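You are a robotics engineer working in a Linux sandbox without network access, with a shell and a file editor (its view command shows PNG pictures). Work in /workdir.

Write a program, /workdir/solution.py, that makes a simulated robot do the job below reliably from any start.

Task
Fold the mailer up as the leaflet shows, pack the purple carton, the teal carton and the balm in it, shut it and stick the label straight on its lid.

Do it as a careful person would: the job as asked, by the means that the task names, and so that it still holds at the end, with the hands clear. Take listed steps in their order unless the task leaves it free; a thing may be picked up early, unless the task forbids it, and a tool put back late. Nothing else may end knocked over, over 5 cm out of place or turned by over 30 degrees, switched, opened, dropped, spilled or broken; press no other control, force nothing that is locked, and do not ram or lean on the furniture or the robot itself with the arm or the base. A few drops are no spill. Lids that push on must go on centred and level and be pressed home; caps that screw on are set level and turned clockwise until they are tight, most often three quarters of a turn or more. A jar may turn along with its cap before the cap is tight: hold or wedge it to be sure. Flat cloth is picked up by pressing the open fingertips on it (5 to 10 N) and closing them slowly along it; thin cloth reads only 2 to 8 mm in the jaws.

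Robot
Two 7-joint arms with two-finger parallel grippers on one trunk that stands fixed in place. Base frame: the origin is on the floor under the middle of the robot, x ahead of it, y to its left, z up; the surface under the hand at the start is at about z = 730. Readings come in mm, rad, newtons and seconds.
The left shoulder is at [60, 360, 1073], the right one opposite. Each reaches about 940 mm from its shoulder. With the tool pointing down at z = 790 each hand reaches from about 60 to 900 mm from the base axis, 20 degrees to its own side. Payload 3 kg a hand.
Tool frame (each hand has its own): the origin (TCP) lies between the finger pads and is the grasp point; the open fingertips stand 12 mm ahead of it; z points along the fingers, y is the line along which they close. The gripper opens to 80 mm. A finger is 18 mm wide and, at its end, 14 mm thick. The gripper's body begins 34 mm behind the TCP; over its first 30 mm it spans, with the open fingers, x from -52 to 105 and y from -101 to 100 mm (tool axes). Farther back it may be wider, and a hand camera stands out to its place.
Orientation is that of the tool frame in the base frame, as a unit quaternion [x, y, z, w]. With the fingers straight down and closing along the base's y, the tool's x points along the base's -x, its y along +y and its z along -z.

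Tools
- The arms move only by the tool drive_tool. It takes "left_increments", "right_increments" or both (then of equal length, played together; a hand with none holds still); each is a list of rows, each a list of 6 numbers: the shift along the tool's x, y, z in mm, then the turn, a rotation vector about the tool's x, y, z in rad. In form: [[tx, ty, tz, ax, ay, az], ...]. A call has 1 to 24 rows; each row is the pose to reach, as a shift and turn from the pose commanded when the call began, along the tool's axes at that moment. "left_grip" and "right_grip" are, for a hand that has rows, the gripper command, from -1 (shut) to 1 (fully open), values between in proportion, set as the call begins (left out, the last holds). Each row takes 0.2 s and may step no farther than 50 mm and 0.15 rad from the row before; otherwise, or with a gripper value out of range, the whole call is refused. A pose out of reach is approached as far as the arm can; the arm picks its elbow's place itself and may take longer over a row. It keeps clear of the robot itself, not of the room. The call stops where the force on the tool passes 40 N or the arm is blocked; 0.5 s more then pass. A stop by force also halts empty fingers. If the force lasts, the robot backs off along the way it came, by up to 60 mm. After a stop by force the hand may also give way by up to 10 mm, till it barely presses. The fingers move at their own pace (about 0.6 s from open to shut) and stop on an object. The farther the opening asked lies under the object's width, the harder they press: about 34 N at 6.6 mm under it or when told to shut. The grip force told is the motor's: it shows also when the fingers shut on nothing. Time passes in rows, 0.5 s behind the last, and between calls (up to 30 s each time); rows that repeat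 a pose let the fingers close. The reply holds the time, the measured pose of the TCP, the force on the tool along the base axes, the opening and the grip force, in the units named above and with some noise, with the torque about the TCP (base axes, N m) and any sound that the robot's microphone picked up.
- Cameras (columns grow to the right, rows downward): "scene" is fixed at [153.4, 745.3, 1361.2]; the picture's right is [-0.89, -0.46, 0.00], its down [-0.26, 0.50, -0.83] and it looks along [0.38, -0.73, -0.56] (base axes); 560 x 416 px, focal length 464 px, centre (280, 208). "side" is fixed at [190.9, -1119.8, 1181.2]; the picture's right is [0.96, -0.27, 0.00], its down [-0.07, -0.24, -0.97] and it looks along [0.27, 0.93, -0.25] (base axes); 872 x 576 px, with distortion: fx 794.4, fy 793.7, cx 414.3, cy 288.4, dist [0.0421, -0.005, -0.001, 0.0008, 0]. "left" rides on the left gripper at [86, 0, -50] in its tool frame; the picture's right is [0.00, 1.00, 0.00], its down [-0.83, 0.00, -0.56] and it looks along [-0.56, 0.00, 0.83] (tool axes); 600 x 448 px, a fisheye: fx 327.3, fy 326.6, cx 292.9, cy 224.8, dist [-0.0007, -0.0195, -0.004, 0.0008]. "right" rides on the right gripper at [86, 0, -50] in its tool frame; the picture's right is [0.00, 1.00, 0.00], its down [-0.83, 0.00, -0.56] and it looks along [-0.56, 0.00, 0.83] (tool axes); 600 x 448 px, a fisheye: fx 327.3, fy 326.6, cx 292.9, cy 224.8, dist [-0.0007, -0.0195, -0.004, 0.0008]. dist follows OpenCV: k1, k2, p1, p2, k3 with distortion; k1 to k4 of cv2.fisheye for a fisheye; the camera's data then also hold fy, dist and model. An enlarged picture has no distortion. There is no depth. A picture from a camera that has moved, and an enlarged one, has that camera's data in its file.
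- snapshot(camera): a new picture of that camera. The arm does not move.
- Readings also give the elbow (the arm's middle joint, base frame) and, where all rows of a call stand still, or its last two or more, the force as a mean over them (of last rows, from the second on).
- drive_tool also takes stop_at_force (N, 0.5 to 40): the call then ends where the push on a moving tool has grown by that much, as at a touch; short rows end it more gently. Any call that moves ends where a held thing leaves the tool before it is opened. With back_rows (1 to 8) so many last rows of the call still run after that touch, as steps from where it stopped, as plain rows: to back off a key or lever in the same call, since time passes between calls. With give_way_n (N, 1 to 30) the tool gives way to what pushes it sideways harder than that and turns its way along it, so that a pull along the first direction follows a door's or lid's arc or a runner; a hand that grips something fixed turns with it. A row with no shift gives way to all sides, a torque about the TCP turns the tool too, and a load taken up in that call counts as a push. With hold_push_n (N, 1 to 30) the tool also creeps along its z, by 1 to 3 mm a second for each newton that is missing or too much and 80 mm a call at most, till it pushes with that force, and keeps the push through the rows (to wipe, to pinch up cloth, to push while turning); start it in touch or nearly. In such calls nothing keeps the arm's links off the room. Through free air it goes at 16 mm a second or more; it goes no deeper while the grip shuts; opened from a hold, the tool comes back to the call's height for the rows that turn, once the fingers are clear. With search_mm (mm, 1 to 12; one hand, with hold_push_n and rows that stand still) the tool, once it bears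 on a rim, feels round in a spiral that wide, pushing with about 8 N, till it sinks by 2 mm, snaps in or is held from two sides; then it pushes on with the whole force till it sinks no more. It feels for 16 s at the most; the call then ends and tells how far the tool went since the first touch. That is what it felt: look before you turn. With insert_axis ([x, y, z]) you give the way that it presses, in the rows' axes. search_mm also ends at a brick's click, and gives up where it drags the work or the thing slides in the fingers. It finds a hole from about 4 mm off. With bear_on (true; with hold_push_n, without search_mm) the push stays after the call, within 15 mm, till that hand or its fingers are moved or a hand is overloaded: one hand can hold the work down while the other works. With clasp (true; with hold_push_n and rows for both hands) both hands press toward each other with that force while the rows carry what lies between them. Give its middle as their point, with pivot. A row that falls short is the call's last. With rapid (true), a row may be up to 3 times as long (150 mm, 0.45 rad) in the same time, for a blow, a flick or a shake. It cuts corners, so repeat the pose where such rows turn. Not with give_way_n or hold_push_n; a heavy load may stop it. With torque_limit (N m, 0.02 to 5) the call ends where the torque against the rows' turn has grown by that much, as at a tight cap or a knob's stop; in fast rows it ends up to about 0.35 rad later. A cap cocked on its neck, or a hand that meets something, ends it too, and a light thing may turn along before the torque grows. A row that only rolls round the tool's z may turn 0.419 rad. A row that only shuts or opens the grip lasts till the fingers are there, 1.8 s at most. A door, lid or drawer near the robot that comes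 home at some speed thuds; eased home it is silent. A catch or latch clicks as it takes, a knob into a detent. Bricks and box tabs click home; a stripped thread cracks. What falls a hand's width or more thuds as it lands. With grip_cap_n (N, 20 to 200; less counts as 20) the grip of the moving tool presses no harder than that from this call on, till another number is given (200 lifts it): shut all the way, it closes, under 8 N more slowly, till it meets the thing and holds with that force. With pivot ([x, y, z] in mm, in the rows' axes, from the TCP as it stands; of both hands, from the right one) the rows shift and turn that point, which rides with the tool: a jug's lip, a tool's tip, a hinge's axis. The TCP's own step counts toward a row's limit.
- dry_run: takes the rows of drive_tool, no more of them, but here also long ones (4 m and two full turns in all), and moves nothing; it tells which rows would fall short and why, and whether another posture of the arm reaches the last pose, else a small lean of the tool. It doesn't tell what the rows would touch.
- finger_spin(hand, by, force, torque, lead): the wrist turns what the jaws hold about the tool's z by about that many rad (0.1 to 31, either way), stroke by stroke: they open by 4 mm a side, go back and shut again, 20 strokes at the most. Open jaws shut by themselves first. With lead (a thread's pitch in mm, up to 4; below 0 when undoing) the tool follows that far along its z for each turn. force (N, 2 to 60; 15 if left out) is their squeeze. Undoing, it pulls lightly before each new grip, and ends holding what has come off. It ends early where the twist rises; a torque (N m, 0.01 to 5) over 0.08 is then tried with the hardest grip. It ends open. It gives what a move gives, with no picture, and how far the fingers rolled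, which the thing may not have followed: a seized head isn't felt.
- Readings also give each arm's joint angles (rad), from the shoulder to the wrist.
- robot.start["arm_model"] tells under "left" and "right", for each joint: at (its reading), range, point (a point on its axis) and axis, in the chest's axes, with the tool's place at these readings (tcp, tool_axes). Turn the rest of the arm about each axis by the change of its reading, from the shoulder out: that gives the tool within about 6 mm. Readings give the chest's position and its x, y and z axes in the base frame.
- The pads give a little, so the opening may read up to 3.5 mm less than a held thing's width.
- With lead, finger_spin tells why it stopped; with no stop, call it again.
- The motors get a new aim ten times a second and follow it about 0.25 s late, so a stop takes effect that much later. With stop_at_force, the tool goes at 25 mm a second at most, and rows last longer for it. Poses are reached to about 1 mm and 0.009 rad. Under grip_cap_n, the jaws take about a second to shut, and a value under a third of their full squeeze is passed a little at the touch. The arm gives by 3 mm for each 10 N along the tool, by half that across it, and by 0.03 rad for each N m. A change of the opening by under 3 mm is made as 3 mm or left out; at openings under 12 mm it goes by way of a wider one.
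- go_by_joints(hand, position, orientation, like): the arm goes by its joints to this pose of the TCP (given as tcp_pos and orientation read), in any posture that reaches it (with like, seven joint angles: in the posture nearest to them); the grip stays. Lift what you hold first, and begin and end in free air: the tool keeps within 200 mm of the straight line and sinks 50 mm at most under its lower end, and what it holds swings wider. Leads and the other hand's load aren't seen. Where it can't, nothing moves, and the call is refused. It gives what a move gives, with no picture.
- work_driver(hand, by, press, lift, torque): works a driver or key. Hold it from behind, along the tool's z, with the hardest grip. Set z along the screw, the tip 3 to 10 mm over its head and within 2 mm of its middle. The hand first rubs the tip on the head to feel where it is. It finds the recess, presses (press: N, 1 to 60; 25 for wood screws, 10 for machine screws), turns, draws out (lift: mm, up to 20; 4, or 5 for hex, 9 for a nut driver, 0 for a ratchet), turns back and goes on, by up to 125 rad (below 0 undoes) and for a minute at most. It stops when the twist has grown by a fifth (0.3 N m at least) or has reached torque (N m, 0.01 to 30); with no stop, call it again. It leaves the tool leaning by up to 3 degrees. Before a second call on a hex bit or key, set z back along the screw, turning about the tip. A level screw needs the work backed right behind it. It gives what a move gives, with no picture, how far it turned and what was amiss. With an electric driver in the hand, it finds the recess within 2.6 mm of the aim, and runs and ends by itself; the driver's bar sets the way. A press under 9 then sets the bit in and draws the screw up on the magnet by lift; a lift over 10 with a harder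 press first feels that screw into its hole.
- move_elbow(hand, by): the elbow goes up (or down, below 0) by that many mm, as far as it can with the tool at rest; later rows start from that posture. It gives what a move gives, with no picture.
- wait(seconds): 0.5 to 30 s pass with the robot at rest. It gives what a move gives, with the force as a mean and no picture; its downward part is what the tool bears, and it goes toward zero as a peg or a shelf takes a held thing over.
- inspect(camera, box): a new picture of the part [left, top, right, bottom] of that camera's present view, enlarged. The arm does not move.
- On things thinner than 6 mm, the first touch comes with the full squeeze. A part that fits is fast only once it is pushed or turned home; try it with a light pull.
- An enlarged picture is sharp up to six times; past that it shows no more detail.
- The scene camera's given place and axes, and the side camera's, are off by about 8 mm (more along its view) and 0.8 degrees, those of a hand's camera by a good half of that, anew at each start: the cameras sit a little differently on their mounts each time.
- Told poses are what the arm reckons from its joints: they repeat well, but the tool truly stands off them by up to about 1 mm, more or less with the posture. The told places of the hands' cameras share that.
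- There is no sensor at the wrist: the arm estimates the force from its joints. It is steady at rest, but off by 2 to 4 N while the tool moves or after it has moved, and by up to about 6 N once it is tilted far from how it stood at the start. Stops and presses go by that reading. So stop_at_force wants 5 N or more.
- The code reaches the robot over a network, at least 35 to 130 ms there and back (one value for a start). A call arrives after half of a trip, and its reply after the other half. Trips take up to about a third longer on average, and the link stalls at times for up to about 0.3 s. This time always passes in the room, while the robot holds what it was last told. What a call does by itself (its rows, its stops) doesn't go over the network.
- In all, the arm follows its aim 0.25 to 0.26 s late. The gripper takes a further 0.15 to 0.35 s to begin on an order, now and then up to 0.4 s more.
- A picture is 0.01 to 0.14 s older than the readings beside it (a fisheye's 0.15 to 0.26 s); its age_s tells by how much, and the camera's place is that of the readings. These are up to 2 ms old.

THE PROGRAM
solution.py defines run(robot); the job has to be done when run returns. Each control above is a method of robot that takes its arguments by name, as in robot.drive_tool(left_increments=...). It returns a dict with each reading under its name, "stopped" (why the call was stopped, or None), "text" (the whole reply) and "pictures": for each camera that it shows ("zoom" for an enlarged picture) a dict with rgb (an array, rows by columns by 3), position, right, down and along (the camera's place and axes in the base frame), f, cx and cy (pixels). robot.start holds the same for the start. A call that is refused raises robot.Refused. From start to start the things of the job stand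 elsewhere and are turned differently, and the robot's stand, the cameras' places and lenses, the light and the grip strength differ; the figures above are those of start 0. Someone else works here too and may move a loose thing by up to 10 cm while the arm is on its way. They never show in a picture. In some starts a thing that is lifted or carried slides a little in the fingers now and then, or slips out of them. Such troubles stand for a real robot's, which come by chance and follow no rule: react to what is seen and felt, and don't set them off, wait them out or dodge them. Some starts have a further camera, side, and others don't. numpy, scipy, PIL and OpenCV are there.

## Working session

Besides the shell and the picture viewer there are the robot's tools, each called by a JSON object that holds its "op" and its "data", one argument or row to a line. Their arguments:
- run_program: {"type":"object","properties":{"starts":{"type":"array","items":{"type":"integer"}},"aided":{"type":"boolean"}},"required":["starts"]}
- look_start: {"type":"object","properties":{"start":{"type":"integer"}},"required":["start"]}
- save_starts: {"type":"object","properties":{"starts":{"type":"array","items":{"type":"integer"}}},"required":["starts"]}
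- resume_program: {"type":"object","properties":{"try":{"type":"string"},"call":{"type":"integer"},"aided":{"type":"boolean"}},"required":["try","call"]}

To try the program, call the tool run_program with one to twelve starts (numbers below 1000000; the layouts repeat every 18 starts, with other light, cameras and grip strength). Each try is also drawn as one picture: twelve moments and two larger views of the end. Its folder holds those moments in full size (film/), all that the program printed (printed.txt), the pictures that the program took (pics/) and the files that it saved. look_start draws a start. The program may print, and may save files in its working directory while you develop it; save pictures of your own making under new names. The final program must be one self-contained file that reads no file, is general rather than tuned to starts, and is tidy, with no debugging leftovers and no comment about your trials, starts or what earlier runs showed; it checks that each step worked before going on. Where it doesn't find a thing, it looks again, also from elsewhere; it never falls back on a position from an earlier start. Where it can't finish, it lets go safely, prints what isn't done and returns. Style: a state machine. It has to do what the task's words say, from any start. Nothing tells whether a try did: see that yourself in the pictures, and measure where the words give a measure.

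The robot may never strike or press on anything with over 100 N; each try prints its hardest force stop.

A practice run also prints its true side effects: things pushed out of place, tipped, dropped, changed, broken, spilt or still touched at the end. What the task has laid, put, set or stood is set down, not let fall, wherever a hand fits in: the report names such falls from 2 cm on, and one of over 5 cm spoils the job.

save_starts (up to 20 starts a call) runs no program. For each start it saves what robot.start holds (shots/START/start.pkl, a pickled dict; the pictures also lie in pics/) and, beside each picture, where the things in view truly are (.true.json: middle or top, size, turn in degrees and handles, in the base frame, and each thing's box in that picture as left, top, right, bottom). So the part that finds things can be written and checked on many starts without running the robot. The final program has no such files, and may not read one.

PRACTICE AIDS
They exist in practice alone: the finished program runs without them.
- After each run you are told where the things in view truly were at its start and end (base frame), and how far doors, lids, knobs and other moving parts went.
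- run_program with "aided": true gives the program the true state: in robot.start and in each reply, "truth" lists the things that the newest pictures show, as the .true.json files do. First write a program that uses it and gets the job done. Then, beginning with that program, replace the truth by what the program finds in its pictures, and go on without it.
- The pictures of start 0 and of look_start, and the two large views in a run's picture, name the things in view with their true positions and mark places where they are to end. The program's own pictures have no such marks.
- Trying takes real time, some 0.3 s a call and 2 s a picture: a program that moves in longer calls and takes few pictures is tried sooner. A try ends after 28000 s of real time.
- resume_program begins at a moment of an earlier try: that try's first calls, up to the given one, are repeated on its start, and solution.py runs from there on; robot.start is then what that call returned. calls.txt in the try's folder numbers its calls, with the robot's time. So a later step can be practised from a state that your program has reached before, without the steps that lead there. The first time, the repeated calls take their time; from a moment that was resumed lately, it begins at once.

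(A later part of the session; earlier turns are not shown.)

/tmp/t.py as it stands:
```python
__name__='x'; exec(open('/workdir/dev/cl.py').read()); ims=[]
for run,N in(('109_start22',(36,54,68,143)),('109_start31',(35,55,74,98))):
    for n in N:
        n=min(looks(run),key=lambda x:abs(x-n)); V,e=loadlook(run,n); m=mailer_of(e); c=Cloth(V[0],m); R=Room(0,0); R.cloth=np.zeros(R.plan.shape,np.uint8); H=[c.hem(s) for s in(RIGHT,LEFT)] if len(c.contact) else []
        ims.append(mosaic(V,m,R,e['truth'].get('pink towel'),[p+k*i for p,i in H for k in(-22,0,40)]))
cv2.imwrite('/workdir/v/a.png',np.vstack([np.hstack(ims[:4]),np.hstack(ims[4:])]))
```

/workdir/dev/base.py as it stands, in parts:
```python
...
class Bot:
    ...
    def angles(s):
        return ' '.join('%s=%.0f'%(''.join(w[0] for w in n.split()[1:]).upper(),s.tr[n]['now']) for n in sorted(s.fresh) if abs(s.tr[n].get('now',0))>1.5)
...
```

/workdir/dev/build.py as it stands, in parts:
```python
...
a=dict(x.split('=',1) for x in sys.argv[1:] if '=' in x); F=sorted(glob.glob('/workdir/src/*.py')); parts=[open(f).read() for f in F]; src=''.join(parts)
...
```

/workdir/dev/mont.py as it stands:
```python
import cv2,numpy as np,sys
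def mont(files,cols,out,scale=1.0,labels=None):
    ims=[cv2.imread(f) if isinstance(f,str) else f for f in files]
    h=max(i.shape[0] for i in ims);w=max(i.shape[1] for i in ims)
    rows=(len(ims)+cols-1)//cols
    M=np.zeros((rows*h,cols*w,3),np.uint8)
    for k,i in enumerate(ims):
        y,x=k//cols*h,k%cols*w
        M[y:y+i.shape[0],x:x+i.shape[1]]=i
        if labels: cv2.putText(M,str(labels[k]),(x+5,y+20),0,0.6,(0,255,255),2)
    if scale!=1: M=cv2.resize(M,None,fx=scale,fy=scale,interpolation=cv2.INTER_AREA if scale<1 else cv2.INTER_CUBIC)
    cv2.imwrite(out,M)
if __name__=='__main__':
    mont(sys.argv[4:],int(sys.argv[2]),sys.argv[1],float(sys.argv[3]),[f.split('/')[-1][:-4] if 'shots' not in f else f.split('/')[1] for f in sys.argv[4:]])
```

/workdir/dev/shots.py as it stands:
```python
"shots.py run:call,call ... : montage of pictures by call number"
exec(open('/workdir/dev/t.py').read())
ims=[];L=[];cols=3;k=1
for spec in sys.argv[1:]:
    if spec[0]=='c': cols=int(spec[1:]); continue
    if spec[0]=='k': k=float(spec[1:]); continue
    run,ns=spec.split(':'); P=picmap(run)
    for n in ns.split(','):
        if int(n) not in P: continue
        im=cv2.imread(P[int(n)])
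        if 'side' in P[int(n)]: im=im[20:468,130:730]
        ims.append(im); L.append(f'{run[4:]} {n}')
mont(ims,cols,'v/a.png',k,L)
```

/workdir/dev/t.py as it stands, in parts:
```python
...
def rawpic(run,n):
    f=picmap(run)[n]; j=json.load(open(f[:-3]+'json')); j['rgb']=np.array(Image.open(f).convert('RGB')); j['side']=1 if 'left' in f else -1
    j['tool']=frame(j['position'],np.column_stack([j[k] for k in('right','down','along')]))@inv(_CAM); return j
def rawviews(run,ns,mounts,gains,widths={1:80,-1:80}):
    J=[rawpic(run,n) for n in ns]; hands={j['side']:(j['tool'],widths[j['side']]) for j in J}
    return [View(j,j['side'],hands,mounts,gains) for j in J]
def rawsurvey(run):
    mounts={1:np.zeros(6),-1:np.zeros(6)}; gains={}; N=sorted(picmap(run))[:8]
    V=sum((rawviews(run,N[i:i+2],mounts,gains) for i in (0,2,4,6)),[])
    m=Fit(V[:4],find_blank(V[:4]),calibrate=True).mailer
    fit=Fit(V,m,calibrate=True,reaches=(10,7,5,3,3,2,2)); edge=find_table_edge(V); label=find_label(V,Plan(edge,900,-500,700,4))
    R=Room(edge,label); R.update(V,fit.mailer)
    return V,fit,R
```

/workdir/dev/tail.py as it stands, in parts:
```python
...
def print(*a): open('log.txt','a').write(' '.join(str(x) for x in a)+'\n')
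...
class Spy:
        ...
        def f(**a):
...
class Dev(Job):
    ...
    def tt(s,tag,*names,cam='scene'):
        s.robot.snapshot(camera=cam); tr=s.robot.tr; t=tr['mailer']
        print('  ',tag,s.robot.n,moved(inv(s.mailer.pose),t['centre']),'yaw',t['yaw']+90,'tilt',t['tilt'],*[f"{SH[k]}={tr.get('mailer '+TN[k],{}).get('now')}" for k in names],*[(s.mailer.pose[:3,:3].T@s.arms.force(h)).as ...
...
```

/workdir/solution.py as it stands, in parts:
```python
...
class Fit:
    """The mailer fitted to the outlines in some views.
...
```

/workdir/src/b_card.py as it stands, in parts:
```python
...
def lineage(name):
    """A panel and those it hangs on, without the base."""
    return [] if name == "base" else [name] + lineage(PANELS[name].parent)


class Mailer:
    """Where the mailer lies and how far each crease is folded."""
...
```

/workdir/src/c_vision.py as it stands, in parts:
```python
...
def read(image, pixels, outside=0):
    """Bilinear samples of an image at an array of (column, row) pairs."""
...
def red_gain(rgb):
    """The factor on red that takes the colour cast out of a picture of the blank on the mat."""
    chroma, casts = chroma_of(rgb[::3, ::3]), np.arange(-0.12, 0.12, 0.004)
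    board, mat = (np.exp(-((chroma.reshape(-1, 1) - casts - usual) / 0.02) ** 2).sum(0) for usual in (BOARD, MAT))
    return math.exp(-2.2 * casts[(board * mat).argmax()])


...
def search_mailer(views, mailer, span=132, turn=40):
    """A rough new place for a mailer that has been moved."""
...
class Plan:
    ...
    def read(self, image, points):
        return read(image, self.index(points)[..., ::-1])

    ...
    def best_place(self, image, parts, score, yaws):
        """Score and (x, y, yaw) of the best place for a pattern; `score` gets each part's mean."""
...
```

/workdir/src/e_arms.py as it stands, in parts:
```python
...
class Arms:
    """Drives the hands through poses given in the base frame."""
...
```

View /workdir/runs/134_start282/film.png

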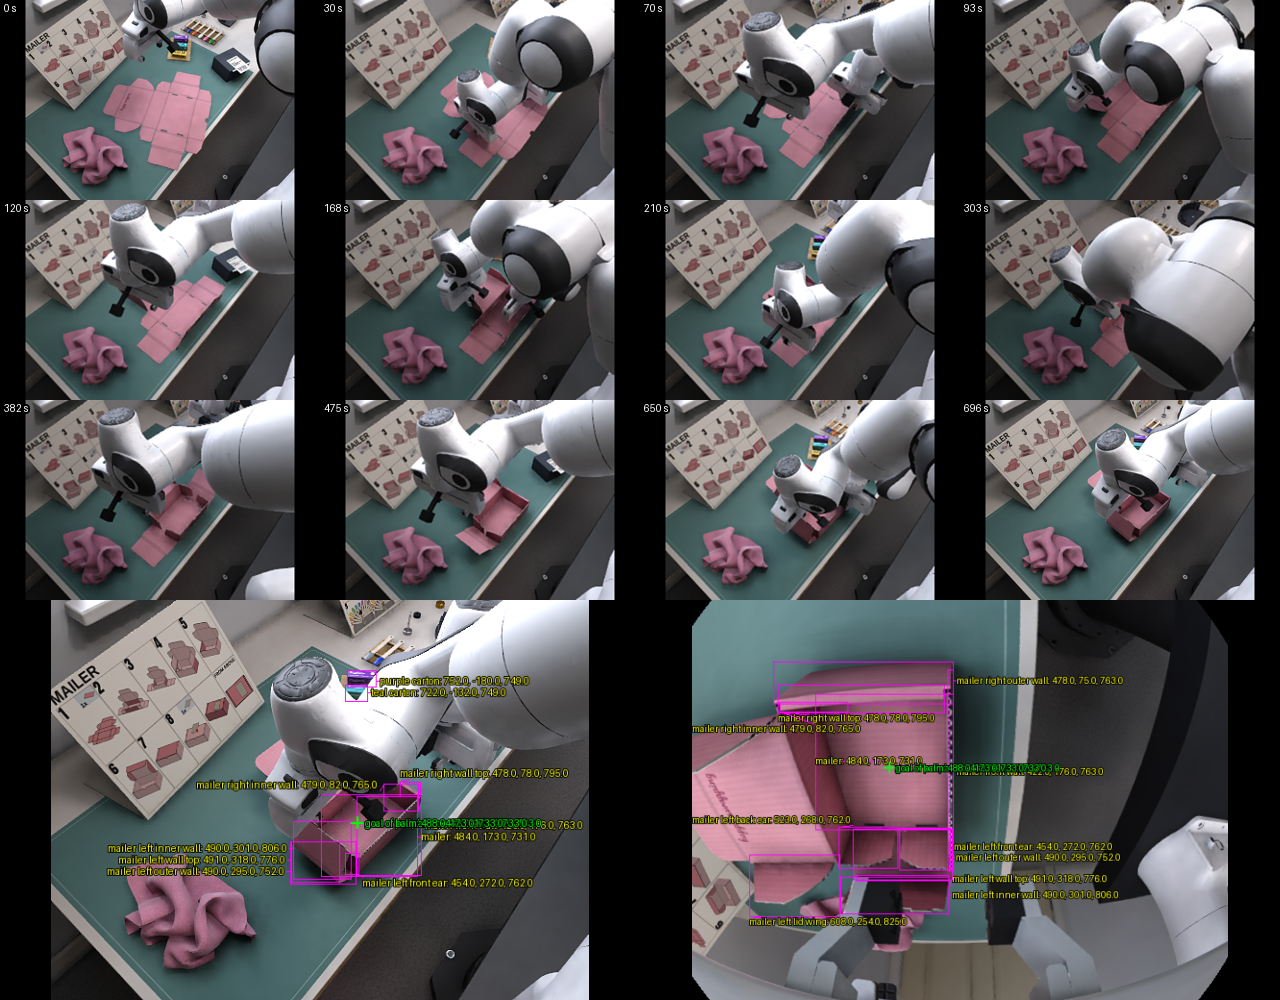

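```bash
cd /workdir && sed -n 243,296p runs/134_start282/calls.txt | tr '\n' ';'; echo; cat dev/tail.py; cat dev/build.py; grep -l "left the tool" runs/1[23]*/printed.txt runs/1[0-3]*/log.txt runs/1[0-3]*/moves.txt 2>/dev/null | tr '\n' ' '
```

```text
243 424.8 s snapshot;244 424.9 s snapshot;245 426.8 s drive_tool;246 428.2 s drive_tool;247 429.0 s drive_tool;248 433.4 s drive_tool;249 435.8 s drive_tool;250 437.4 s drive_tool;251 438.6 s drive_tool;252 441.8 s drive_tool;253 443.4 s drive_tool;254 444.8 s drive_tool;255 446.6 s drive_tool;256 449.1 s drive_tool;257 450.4 s drive_tool;258 451.6 s drive_tool;259 452.8 s drive_tool;260 453.8 s drive_tool;261 455.2 s drive_tool;262 457.2 s drive_tool;263 458.2 s drive_tool;264 461.6 s drive_tool;265 462.6 s drive_tool;266 463.8 s drive_tool;267 465.9 s drive_tool;268 467.6 s drive_tool;269 468.8 s drive_tool;270 472.8 s drive_tool;271 473.9 s go_by_joints;272 475.0 s wait;273 475.1 s snapshot;274 475.2 s snapshot;275 480.0 s drive_tool;276 481.1 s wait;277 481.2 s snapshot;278 481.3 s snapshot;279 483.2 s drive_tool;280 484.8 s drive_tool;281 485.6 s drive_tool;282 490.0 s drive_tool;283 492.4 s drive_tool;284 495.0 s drive_tool;285 496.1 s drive_tool;286 497.4 s drive_tool;287 499.0 s drive_tool;288 501.3 s drive_tool;289 503.0 s drive_tool;290 504.2 s drive_tool;291 505.4 s drive_tool;292 508.4 s drive_tool;293 511.5 s drive_tool;294 513.7 s go_by_joints;295 514.8 s wait;296 514.9 s snapshot;


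# ================= practice harness
import pickle,time,inspect,traceback
np.set_printoptions(suppress=True,linewidth=220,formatter={'float_kind':lambda x:'%.1f'%x})
_T0=time.time()
def print(*a): open('log.txt','a').write(' '.join(str(x) for x in a)+'\n')
def detail(*a): open('moves.txt','a').write(' '.join(str(x) for x in a)+'\n')
TN={'front':'front wall','back':'back wall','lid':'lid','tuck':'tuck flap'}; SH={'front':'F','back':'B','lid':'L','tuck':'T'}
for _s in HAND:
    for _e in WALL: TN['ear',_s,_e]=f'{HAND[_s]} {WALL[_e]} ear'; SH['ear',_s,_e]=HAND[_s][0]+WALL[_e][0]+'e'
    for _k,_n in(('wing','lid wing'),('outer','outer wall'),('top','wall top'),('inner','inner wall')): TN[_k,_s]=f'{HAND[_s]} {_n}'; SH[_k,_s]=HAND[_s][0]+_k[0]
KNOWN=['t','chest position','chest axes']+[h+x for h in HAND.values() for x in ('_tcp_pos','_orientation','_ft_force','_wrist_torque','_gripper_width','_gripper_force','_joint angles','_elbow'," joints allow a turn about the tool's z of")]
class Spy:
    def __init__(s,r,n): s.r=r; s.start=r.start; s.Refused=r.Refused; s.n=n; s.tr={}; s.when={}; s.t=r.start['t']; s.job=None; s.pics=[]
    def __getattr__(s,k):
        def f(**a):
            r=getattr(s.r,k)(**a); s.n+=1; s.t=r.get('t',s.t)
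            if k in('snapshot','inspect'):
                for t in r.get('truth',[]): s.tr[t['name']]=t; s.when[t['name']]=s.n
            elif k=='dry_run': detail(s.n,'%.0f'%s.t,'dry',r['text'][:120])
            elif s.job:
                fr=[x for x in inspect.stack(0) if x.lineno>JOB0 and x.lineno<JOB1 and x.function not in('hover','<lambda>','pinch','step','run')]
                I=inv(s.job.mailer.pose) if s.job.mailer else np.eye(4); o=''
                for h in HAND:
                    if HAND[h]+'_increments' in a or a.get('hand')==HAND[h]:
                        P=frame(r[HAND[h]+'_tcp_pos'],Rotation.from_quat(r[HAND[h]+'_orientation']).as_matrix())
                        o+=f" {HAND[h][0].upper()}{np.round(moved(I@P,TIP)).astype(int)} F{np.round(I[:3,:3]@r[HAND[h]+'_ft_force']).astype(int)} w{r[HAND[h]+'_gripper_width']:.1f}"; q=r[HAND[h]+'_joint angles']
                        if max(abs(q[0]),abs(q[2]))>1.9 or k=='go_by_joints': o+=f' q{[round(x,2) for x in q]}'
                txt=[l[:160] for l in r['text'].split('\n') if l.split(':')[0] not in KNOWN and 'stops so far' not in l and 'ruth' not in l and 'mean force' not in l and l.strip()]
                detail(s.n,'%.0f'%s.t,fr[0].function if fr else '',fr[0].lineno-JOB0 if fr else 0,re.sub(r'\s+',' ',o).replace('[ ','['),*txt)
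                if txt and k!='wait' and(r['stopped'] or 'heard' in r['text'] or 'reach' in r['text'] or 'leant' in r['text']): print('   !',s.n,fr[0].function if fr else '',fr[0].lineno-JOB0 if fr else 0,*txt)
            return r
        return f
class Dev(Job):
    KEEP=('mounts','unsure')
    def save(s,state):
        d=dict(state=state,n=s.robot.n,mounts=s.mounts,unsure=s.unsure,aim=s.arms.aim,arms=(s.arms.aimed_width,s.arms.carrying),goods=[{k:v for k,v in g.__dict__.items() if k!='likeness'} for g in s.goods],mailer=s.mailer and (s.mailer.place,s.mailer.angles),room=s.room and {k:v for k,v in s.room.__dict__.items() if k!='plan'},last={k:v for k,v in s.arms.last.items() if k not in('pictures','truth')},
               extra={k:v for k,v in s.__dict__.items() if k not in('robot','arms','mounts','unsure','mailer','room','goods','views','in_hand')})
        pickle.dump(d,open(f'state_{s.robot.n}.pkl','wb'))
    def load(s,d):
        s.mounts=d['mounts']; s.unsure=d['unsure']; s.arms.aim=d['aim']; s.arms.last=d['last']; s.__dict__.update(d.get('extra',{}))
        if 'arms' in d:
            s.arms.aimed_width,s.arms.carrying=d['arms']
            if isinstance(s.arms.carrying,set): s.arms.carrying={k:None for k in s.arms.carrying}
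            for g,x in zip(s.goods,d['goods']): g.__dict__.update(x)
        if d['mailer']: s.mailer=Mailer(*d['mailer'][0],d['mailer'][1])
        if d['room']: s.room=Room(0,0); s.room.__dict__.update(d['room'])
    def shot(s):
        for c in('scene','side'):
            try: s.robot.snapshot(camera=c)
            except s.robot.Refused: pass
    def step(s,state):
        if STOP and state[:len(STOP)]==STOP: return None
        s.save(state); print(f'[{s.robot.n} {s.robot.t:.0f}s/{time.time()-_T0:.0f}]',*state)
        try: return Job.step(s,state)
        except Trouble: s.shot(); print('   shot',s.robot.n); raise
    def pictures(s,sides=(LEFT,RIGHT)):
        V=Job.pictures(s,sides); n=s.robot.n
        pickle.dump(dict(sides=sides,hands={k:(s.arms.pose(k),s.arms.width(k)) for k in HAND},mounts=s.mounts,unsure=s.unsure,mailer=s.mailer and (s.mailer.place,s.mailer.angles),truth={k:v for k,v in s.robot.tr.items() if s.robot.when[k]>n-len(sides)}),open(f'look_{n}.pkl','wb'))
        return V
    def report(s,tag,fit):
        tr=s.robot.tr; m=fit.mailer; o=f'   {tag} {s.robot.n} {m.place} s{fit.share:.2f} d{fit.doubt:.1f}'
        if 'mailer' in tr:
            t=tr['mailer']; e=m.place-[*t['centre'][:2],t['yaw']+90]; e[2]=wrap(e[2]); o+=f' err{e}'+(f" TILT{t['tilt']}" if t.get('tilt') else '')
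        for k,a in m.angles.items():
            n='mailer '+TN[k]; t=tr[n]['now'] if n in tr and s.robot.when[n]>s.robot.n-2 else None
            if (abs(a)>3 or abs(t or 0)>3) and (k in s.fresh or t is not None and abs(a-t)>7): o+=f' {SH[k]}={a:.0f}'+(f'/{t:.0f}' if t is not None else '')
        print(re.sub(r'(?<=\S) +',' ',o).replace('[ ','['))
    def locate(s,views):
        s.fresh={k for c in s.unsure for k in c[0]}; fit=Job.locate(s,views); s.report('see',fit); return fit
    def survey(s):
        r=Job.survey(s); tr=s.robot.tr
        print('   edge %.1f'%s.room.edge,'label',s.room.label,'blank',s.mailer.place,tr.get('mailer',{}).get('centre'),tr.get('mailer',{}).get('yaw',0)+90,s.mounts[1],s.mounts[-1]); return r
    def packed(s,g):
        r=Job.packed(s,g); t=s.robot.tr.get(g.name)
        print('   packed',g.name,tuple(p[:,1][[p[:,1].argmin(),p[:,1].argmax()]] for p in r),t and (moved(inv(s.mailer.pose),t['centre']),t['yaw'],t['tilt'])); return r
    def grasp(s,g):
        t=s.robot.tr.get(g.name)
        if t: detail('   grasp',g.name,g.top,g.place-[*t['centre'][:2],t['yaw']],t['centre'])
        r=Job.grasp(s,g); d=inv(across(g))@r[0]
        if r[1] or apart(r[0],across(g))[0]>.1 or apart(r[0],across(g))[1]>.1: print('   special grasp',np.degrees(Rotation.from_matrix(d[:3,:3]).as_euler('ZYX')),moved(d,TIP)-TIP,'overlap %.0f'%r[1])
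        return r
    def stuck_label(s):
        p,ok=Job.stuck_label(s); print('   stuck',ok,moved(inv(s.mailer.pose),[*p[:2],0])[:2],'%.1f'%wrap(p[2]-s.mailer.place[2])); return p,ok
    def tt(s,tag,*names,cam='scene'):
        s.robot.snapshot(camera=cam); tr=s.robot.tr; t=tr['mailer']
        print('  ',tag,s.robot.n,moved(inv(s.mailer.pose),t['centre']),'yaw',t['yaw']+90,'tilt',t['tilt'],*[f"{SH[k]}={tr.get('mailer '+TN[k],{}).get('now')}" for k in names],*[(s.mailer.pose[:3,:3].T@s.arms.force(h)).astype(int) for h in HAND],s.arms.last['left_gripper_force'])
def run(robot):
    d=pickle.load(open(RESUME,'rb')) if RESUME else None
    spy=Spy(robot,d['n'] if d else 0); job=Dev(spy); spy.job=job
    try:
        if d: job.load(d)
        job.run(STATE or (d['state'] if d else ('survey',)))
    except Exception: print(traceback.format_exc())
    job.save(None); job.shot(); t=spy.tr.get('label')
    if t and job.mailer and t['centre'][2]<802: print('   label',moved(inv(job.mailer.pose),t['centre']),'turn',wrap(t['yaw']+90-job.mailer.place[2]),t.get('tilt'),t.get('foot_top_z'))
    tw=[[v['centre'] for v in t if 'towel' in v['name']] for t in(robot.start.get('truth',[]),spy.tr.values())]; print('   towel',*tw)
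    print(f'END [{spy.n} {spy.t:.0f}s/{time.time()-_T0:.0f}]')
def _lc(s):
    c=Job.see_cloth(s); print('   cloth',s.robot.n,len(c.contact),c.middle,s.robot.tr.get('pink towel',{}).get('centre')); return c
Dev.see_cloth=_lc
_fr=fit_rectangle
def fit_rectangle(*a,**k):
    r=_fr(*a,**k); detail('   rect',r[0],'%.2f'%r[1]); return r
"build.py final | [stop=state] [resume=TRY:N] [state=...] [extra=file]"
import sys,glob
a=dict(x.split('=',1) for x in sys.argv[1:] if '=' in x); F=sorted(glob.glob('/workdir/src/*.py')); parts=[open(f).read() for f in F]; src=''.join(parts)
if 'final' not in sys.argv:
    j0=sum(p.count('\n') for p in parts[:-1]); tup=lambda k:eval('('+a[k]+',)') if k in a else None
    res='/workdir/runs/%s/state_%s.pkl'%tuple(a['resume'].split(':')) if 'resume' in a else None
    src+=f"\nJOB0,JOB1={j0},{src.count(chr(10))}\nSTOP={tup('stop')!r}\nSTATE={tup('state')!r}\nRESUME={res!r}\n"+open('/workdir/dev/tail.py').read()
    if 'extra' in a: src+=open(a['extra']).read()
open('/workdir/solution.py','w').write(src); compile(src,'s','exec')
runs/133_start272/printed.txt runs/133_start281/printed.txt runs/134_start282/printed.txt runs/134_start290/printed.txt runs/118_start119/log.txt runs/119_start163/log.txt runs/120_start172/log.txt runs/122_start232/log.txt runs/127_start263/log.txt runs/127_start264/log.txt runs/127_start265/log.txt runs/131_start265/log.txt runs/118_start119/moves.txt runs/119_start163/moves.txt runs/120_start172/moves.txt runs/122_start232/moves.txt runs/127_start263/moves.txt runs/127_start264/moves.txt runs/127_start265/moves.txt runs/131_start265/moves.txt 
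```

```bash
cd /workdir && python dev/shots.py 134_start282:273,296,297,300,309,331 c3 k0.85; grep -h "left the tool" runs/1[0-3]*/moves.txt | cut -c1-230 | head -20
```

```text
93 115 unhook_cloth 237  L[30 302 47] F[0 -1 0] w0.0 stopped in row 2 (left hand): the held thing left the tool; the commanded pose is now the measured one
389 641 lay_in 599  R[10 -165 111] F[1 -1 -2] w19.2 heard: thud stopped in row 17 (right hand): the held thing left the tool; the commanded pose is now the measured one
390 638 lay_in 615  R[84 -174 110] F[1 0 0] w6.5 stopped in row 9 (right hand): the held thing left the tool; the commanded pose is now the measured one
113 177 carry_lid 419  L[74 87 70] F[0 1 2] w0.0 stopped in row 11 (left hand): the held thing left the tool; the commanded pose is now the measured one
521 788 lay_in 639  R[174 -276 110] F[0 1 2] w11.2 stopped in row 4 (right hand): the held thing left the tool; the commanded pose is now the measured one
347 591 lay_in 639  R[173 -232 110] F[1 0 0] w0.0 stopped in row 7 (right hand): the held thing left the tool; the commanded pose is now the measured one
527 804 lay_in 639  R[8 -125 110] F[1 -2 0] w1.2 stopped in row 21 (right hand): the held thing left the tool; the commanded pose is now the measured one
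574 863  0  R[25 -200 129] F[0 0 1] w8.8 stopped in row 5 (right hand): the held thing left the tool; the commanded pose is now the measured one
```

View /workdir/v/a.png

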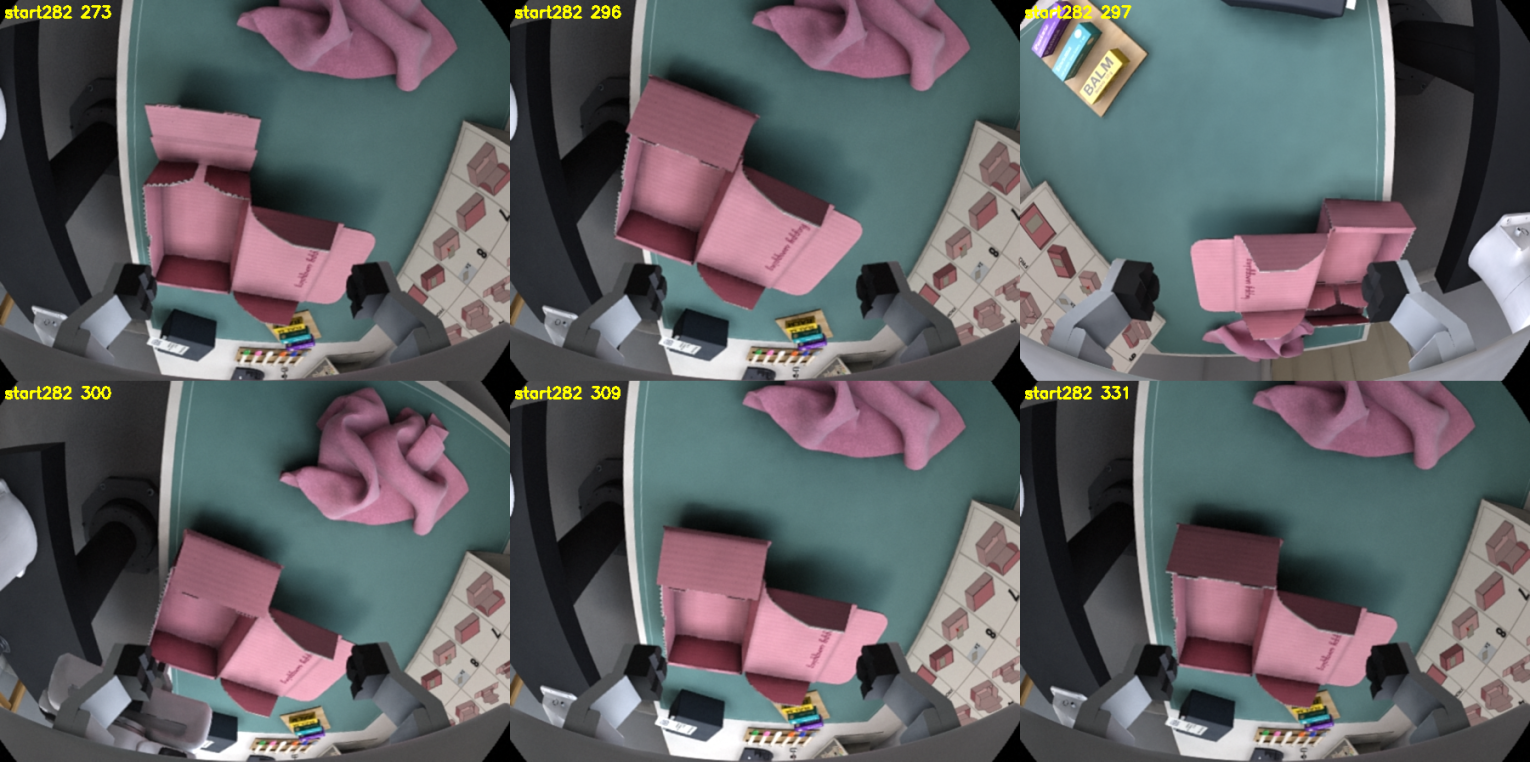

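```bash
cd /workdir && cat > dev/mkstate.py <<'EOF'
exec(open('/workdir/dev/t.py').read())
run='134_start282'
V,fit,R=rawsurvey(run); mounts=V[0].mounts; gains={1:red_gain(cv2.GaussianBlur(rawpic(run,3)['rgb'].astype(np.float32),(0,0),.6)),-1:red_gain(cv2.GaussianBlur(rawpic(run,4)['rgb'].astype(np.float32),(0,0),.6))}
W=rawviews(run,(273,274),mounts,gains)
ang={'front':88,'back':85,'lid':-90,('wing',1):92,('wing',-1):92,('outer',-1):90,('top',-1):85,('inner',-1):95,('outer',1):39}
for e in (1,-1): ang['ear',-1,e]=90; ang['ear',1,e]=81
st=R.best_place('sides'); m=Mailer(*st,ang)
m=search_mailer(W,m)
for _ in range(2): f=Fit(W,m,{k:(6. if any(abs(m.angles[c])>4 for c in lineage(k)) else .7) for k in m.angles}); m=f.mailer
print(st,m.place,f.share,f.doubt,{k:round(v) for k,v in m.angles.items()})
d=dict(state=('roll_side',1),n=274,mounts=mounts,unsure=[],aim=None,last=None,mailer=(m.place,m.angles),room={k:v for k,v in R.__dict__.items() if k!='plan'},extra=dict(gains=gains,station=st))
pickle.dump(d,open(f'runs/{run}/state_274.pkl','wb'))
EOF
python dev/mkstate.py
sed -i "s/s.arms.aim=d\['aim'\]; s.arms.last=d\['last'\]/s.arms.aim=d['aim'] or s.arms.aim; s.arms.last=d['last'] or s.arms.last/" dev/tail.py
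cat > dev/x_roll.py <<'EOF'

_drive=Arms.drive
def drive(a,rows,widths,options):
    _drive(a,rows,widths,options); j=a.robot.job
    if any(f.function in('roll_side','release') for f in inspect.stack(0)) and not any(f.function in('observe','hover') for f in inspect.stack(0)):
        j.tt('d',('outer',1),('top',1),('inner',1),'back','front',cam='side' if 'side' in CAMS else 'scene')
CAMS=['scene']
Arms.drive=drive
TRIES=1
EOF
ls runs/134_start282/pics | head -8; python dev/build.py resume=134_start282:274 stop="'make_room','shutting'" extra=dev/x_roll.py
```

```text
[480. 195.   0.] [470.9 193.7   0.6] 0.9696969696969697 0.40873314473590444 {'front': 86, 'back': 88, 'lid': -82, 'tuck': 0, ('ear', 1, -1): 81, ('ear', 1, 1): 81, ('wing', 1): 93, ('outer', 1): 36, ('top', 1): 0, ('inner', 1): 1, ('ear', -1, -1): 90, ('ear', -1, 1): 90, ('wing', -1): 93, ('outer', -1): 91, ('top', -1): 85, ('inner', -1): 95}
000_left.json
000_left.png
000_right.json
000_right.png
000_scene.json
000_scene.png
000_side.json
000_side.png
```

{"op": "resume_program", "data": {
  "try": "134_start282",
  "call": 274,
  "aided": true
}}

```text
start 282: the program ran to its end; ended at 508 s after 34 calls; force stops 0; side effects: none; picture: runs/135_start282/film.png
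truly, at the start (base frame, mm): mailer middle [495.0, 188.0, 731.0], turned -66.0 degrees; purple carton middle [752.0, -180.0, 749.0], turned -146.0 degrees; mailer inside top [498.0, 189.0, 733.0], turned -66.0 degrees; teal carton middle [722.0, -132.0, 749.0], turned -148.0 degrees; balm middle [693.0, -84.0, 747.0], turned -151.0 degrees; label middle [419.0, -147.0, 805.0], turned -108.0 degrees; label feeder middle [455.0, -159.0, 767.0], turned -108.0 degrees; swatch stick middle [624.0, -318.0, 748.0], turned 89.0 degrees; swatch stick middle [658.0, -318.0, 748.0], turned 90.0 degrees; mailer back wall middle [580.0, 226.0, 731.0], turned to -0.0 degrees (shut 90.0, open 0.0); swatch stick middle [692.0, -318.0, 748.0], turned 91.0 degrees; mailer lid middle [663.0, 262.0, 731.0], turned to -0.0 degrees (shut 90.0, open 0.0); mailer right back ear middle [628.0, 113.0, 731.0], turned to 0.0 degrees (shut 90.0, open 0.0); mailer right lid wing middle [709.0, 162.0, 731.0], turned to 0.0 degrees (shut 90.0, open 0.0); swatch stick middle [729.0, -318.0, 748.0], turned 89.0 degrees; stick rest middle [710.0, -320.0, 737.0], turned -90.0 degrees
truly, at the end (base frame, mm): mailer middle [467.0, 191.0, 731.0], turned -91.0 degrees; purple carton middle [752.0, -180.0, 749.0], turned -146.0 degrees; mailer inside top [471.0, 191.0, 733.0], turned -91.0 degrees; teal carton middle [722.0, -132.0, 749.0], turned -148.0 degrees; balm middle [693.0, -84.0, 747.0], turned -151.0 degrees; label middle [419.0, -147.0, 805.0], turned -108.0 degrees; mailer left inner wall middle [468.0, 309.0, 810.0], turned to 21.3 degrees (shut 90.0, open 0.0); mailer left wall top middle [468.0, 329.0, 783.0], turned to 57.5 degrees (shut 90.0, open 0.0); mailer left lid wing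 middle [590.0, 277.0, 823.0], turned to 89.3 degrees (shut 90.0, open 0.0); mailer left back ear middle [503.0, 288.0, 763.0], turned to 85.1 degrees (shut 90.0, open 0.0); mailer left front ear middle [433.0, 289.0, 762.0], turned to 86.2 degrees (shut 90.0, open 0.0); mailer left outer wall middle [468.0, 310.0, 756.0], turned to 50.0 degrees (shut 90.0, open 0.0); label feeder middle [455.0, -159.0, 767.0], turned -108.0 degrees; mailer back wall middle [529.0, 191.0, 763.0], turned to 87.8 degrees (shut 90.0, open 0.0); mailer lid middle [590.0, 190.0, 800.0], turned to -82.8 degrees (shut 90.0, open 0.0); mailer front wall middle [405.0, 192.0, 763.0], turned to 89.2 degrees (shut 90.0, open 0.0)
truly, parts that move: mailer back wall turns from 90 (shut) to 0 (open) degrees: -0 at the start, -0 to 138.6 on the way, 87.8 at the end; mailer lid turns from 90 (shut) to 0 (open) degrees: -0 at the start, -140 to -0 on the way, -82.8 at the end; mailer right back ear turns from 90 (shut) to 0 (open) degrees: 0 at the start, -7.9 to 140.3 on the way, 89.5 at the end; mailer right lid wing turns from 90 (shut) to 0 (open) degrees: 0 at the start, 0 to 169.6 on the way, 94.6 at the end; mailer left front ear turns from 90 (shut) to 0 (open) degrees: -0 at the start, -9.2 to 137.1 on the way, 86.2 at the end; mailer left outer wall turns from 90 (shut) to 0 (open) degrees: 0 at the start, -0.8 to 90.4 on the way, 50 at the end; mailer left wall top turns from 90 (shut) to 0 (open) degrees: 0 at the start, -0.2 to 98.8 on the way, 57.5 at the end; mailer left inner wall turns from 90 (shut) to 0 (open) degrees: 0 at the start, 0 to 47 on the way, 21.3 at the end
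```

```bash
cd /workdir; cat runs/135_start282/log.txt | cut -c1-220; cut -c1-200 runs/135_start282/moves.txt; grep -h "roll_side\|seat" runs/127_start264/moves.txt | tail -22 | cut -c1-150
```

```text
[274 475s/774] roll_side 1
   d 280 [1.2 1.3 1.0] yaw 0.0 tilt 0 lo=37.0 lt=0.5 li=0.2 B=87.8 F=86.4 [0 2 1] [ 0  0 -1] 24.7
   d 282 [-1.8 1.3 2.0] yaw 1.0 tilt 0 lo=36.8 lt=0.5 li=0.2 B=87.8 F=88.6 [0 2 1] [0 0 0] 25.3
   d 284 [-1.8 1.3 2.0] yaw 1.0 tilt 0 lo=36.8 lt=0.5 li=0.2 B=87.8 F=88.8 [0 2 1] [0 0 3] 25.3
   d 286 [-1.8 1.3 2.0] yaw 1.0 tilt 0 lo=87.7 lt=4.2 li=3.6 B=87.8 F=89.3 [0 5 1] [ 0 -1  3] 24.7
   d 288 [-1.8 1.3 2.0] yaw 0.0 tilt 0 lo=90.4 lt=40.0 li=13.3 B=87.8 F=89.3 [0 4 2] [0 0 3] 0.0
   d 290 [-1.8 1.3 1.0] yaw 1.0 tilt 0 lo=90.4 lt=85.9 li=11.3 B=87.8 F=89.3 [0 1 3] [ 0 -1  3] 0.1
   d 292 [-1.8 1.3 1.0] yaw 1.0 tilt 0 lo=88.0 lt=98.8 li=14.7 B=87.8 F=89.3 [0 2 4] [0 0 3] 0.2
   d 294 [-1.8 2.3 1.0] yaw 1.0 tilt 0 lo=88.4 lt=98.6 li=30.8 B=87.8 F=89.3 [-1  3  4] [0 0 3] 1.5
   d 296 [-1.8 2.3 1.0] yaw 1.0 tilt 0 lo=88.4 lt=98.6 li=30.8 B=87.8 F=89.2 [-1  2  3] [0 0 0] 0.8
   d 298 [-1.8 1.3 1.0] yaw 1.0 tilt 0 lo=88.4 lt=98.4 li=31.5 B=87.8 F=89.2 [0 2 2] [0 0 0] 1.4
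   ! 299 roll_side 553 stopped in row 3 (left hand): the held thing left the tool; the commanded pose is now the measured one
   d 300 [-1.8 3.3 1.0] yaw 1.0 tilt 0 lo=88.7 lt=98.2 li=47.0 B=87.8 F=89.2 [-2  1  4] [0 0 0] 2.7
   shot 302
roll_side: the arm was stopped: stopped in row 3 (left hand): the held thing left the tool; the commanded pose is now the measured one
   d 304 [-2.8 3.3 1.0] yaw 1.0 tilt 0 lo=88.6 lt=97.9 li=41.5 B=87.8 F=89.2 [-2  0  3] [0 0 0] 0.5
   d 306 [-3.9 -2.7 1.0] yaw -1.0 tilt 0 lo=50.0 lt=57.5 li=21.3 B=87.8 F=89.2 [0 1 0] [0 0 0] 0.0
Gave up at the step roll_side. Not done: folding, packing the purple carton, packing the teal carton, packing the balm, shutting, labelling.
   towel [] []
END [308 508s/856]
275 480 roll_side 536  L[1 228 147] F[-1 2 0] w0.0 R[-64 -66 109] F[0 1 0] w43.8
276 481 pictures 99 
279 483 roll_side 537  L[1 228 67] F[0 3 1] w0.0 R[-64 -66 38] F[-1 0 -1] w43.8
281 485 roll_side 538  R[-64 -66 39] F[0 1 0] w2.8
283 486 roll_side 539  R[-64 -66 38] F[0 0 4] w2.8
285 491 roll_side 543  L[0 112 120] F[0 5 1] w0.0
287 493 roll_side 544  L[0 100 89] F[0 4 3] w64.0
289 496 roll_side 551  L[0 87 53] F[0 1 3] w64.0
291 497 roll_side 553  L[1 82 45] F[-1 3 4] w50.0
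293 498 roll_side 553  L[1 83 37] F[-1 3 5] w40.2
295 500 step_aside 568  R[-64 -66 38] F[1 0 -1] w29.7
297 502 step_aside 570  R[-63 -242 188] F[0 0 0] w29.7
299 504 roll_side 553  L[0 87 30] F[-2 2 4] w32.5 stopped in row 3 (left hand): the held thing left the tool; the commanded pose is now the measured one
303 505 release 47  L[0 87 30] F[-2 0 3] w40.6
305 508 release 51  L[0 92 188] F[0 1 0] w40.6
263 467 seat 586  R[-1 -95 20] F[-1 0 0] w26.5
264 468 seat 587  R[-2 -96 100] F[-1 -2 0] w26.5
270 480 roll_side 531  L[0 235 133] F[0 1 0] w0.0 R[-64 -66 108] F[0 1 0] w43.9
274 483 roll_side 532  L[0 235 52] F[1 0 1] w0.0 R[-64 -66 39] F[0 0 0] w43.9
275 485 roll_side 533  R[-64 -66 39] F[0 0 1] w2.9
276 486 roll_side 534  R[-64 -66 39] F[-1 -2 5] w2.9
277 490 roll_side 538  L[0 112 120] F[2 1 0] w0.0
278 492 roll_side 539  L[0 99 89] F[2 1 2] w64.3
279 495 roll_side 546  L[0 88 54] F[3 2 4] w64.4
280 496 roll_side 548  L[0 82 45] F[2 2 3] w50.6
281 498 roll_side 548  L[1 83 38] F[0 0 3] w40.9
284 503 roll_side 548  L[0 86 30] F[0 0 4] w31.3
285 504 roll_side 548  L[0 92 27] F[0 -1 3] w22.1
286 506 seat 571  L[0 94 27] F[0 -3 3] w21.6
287 508 seat 575  L[1 95 28] F[1 1 2] w20.3
288 510 seat 575  L[0 95 27] F[0 0 2] w17.6
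289 512 seat 575  L[0 94 27] F[1 2 3] w9.4
290 513 seat 576  L[0 94 27] F[-1 1 8] w9.4
291 517 seat 579  L[1 94 20] F[-3 1 27] w9.5 heard: click, click
292 518 seat 583  L[-1 96 21] F[1 0 2] w9.4
293 519 seat 586  L[-2 96 21] F[0 0 2] w26.5
294 520 seat 587  L[0 95 102] F[0 0 0] w26.5
```

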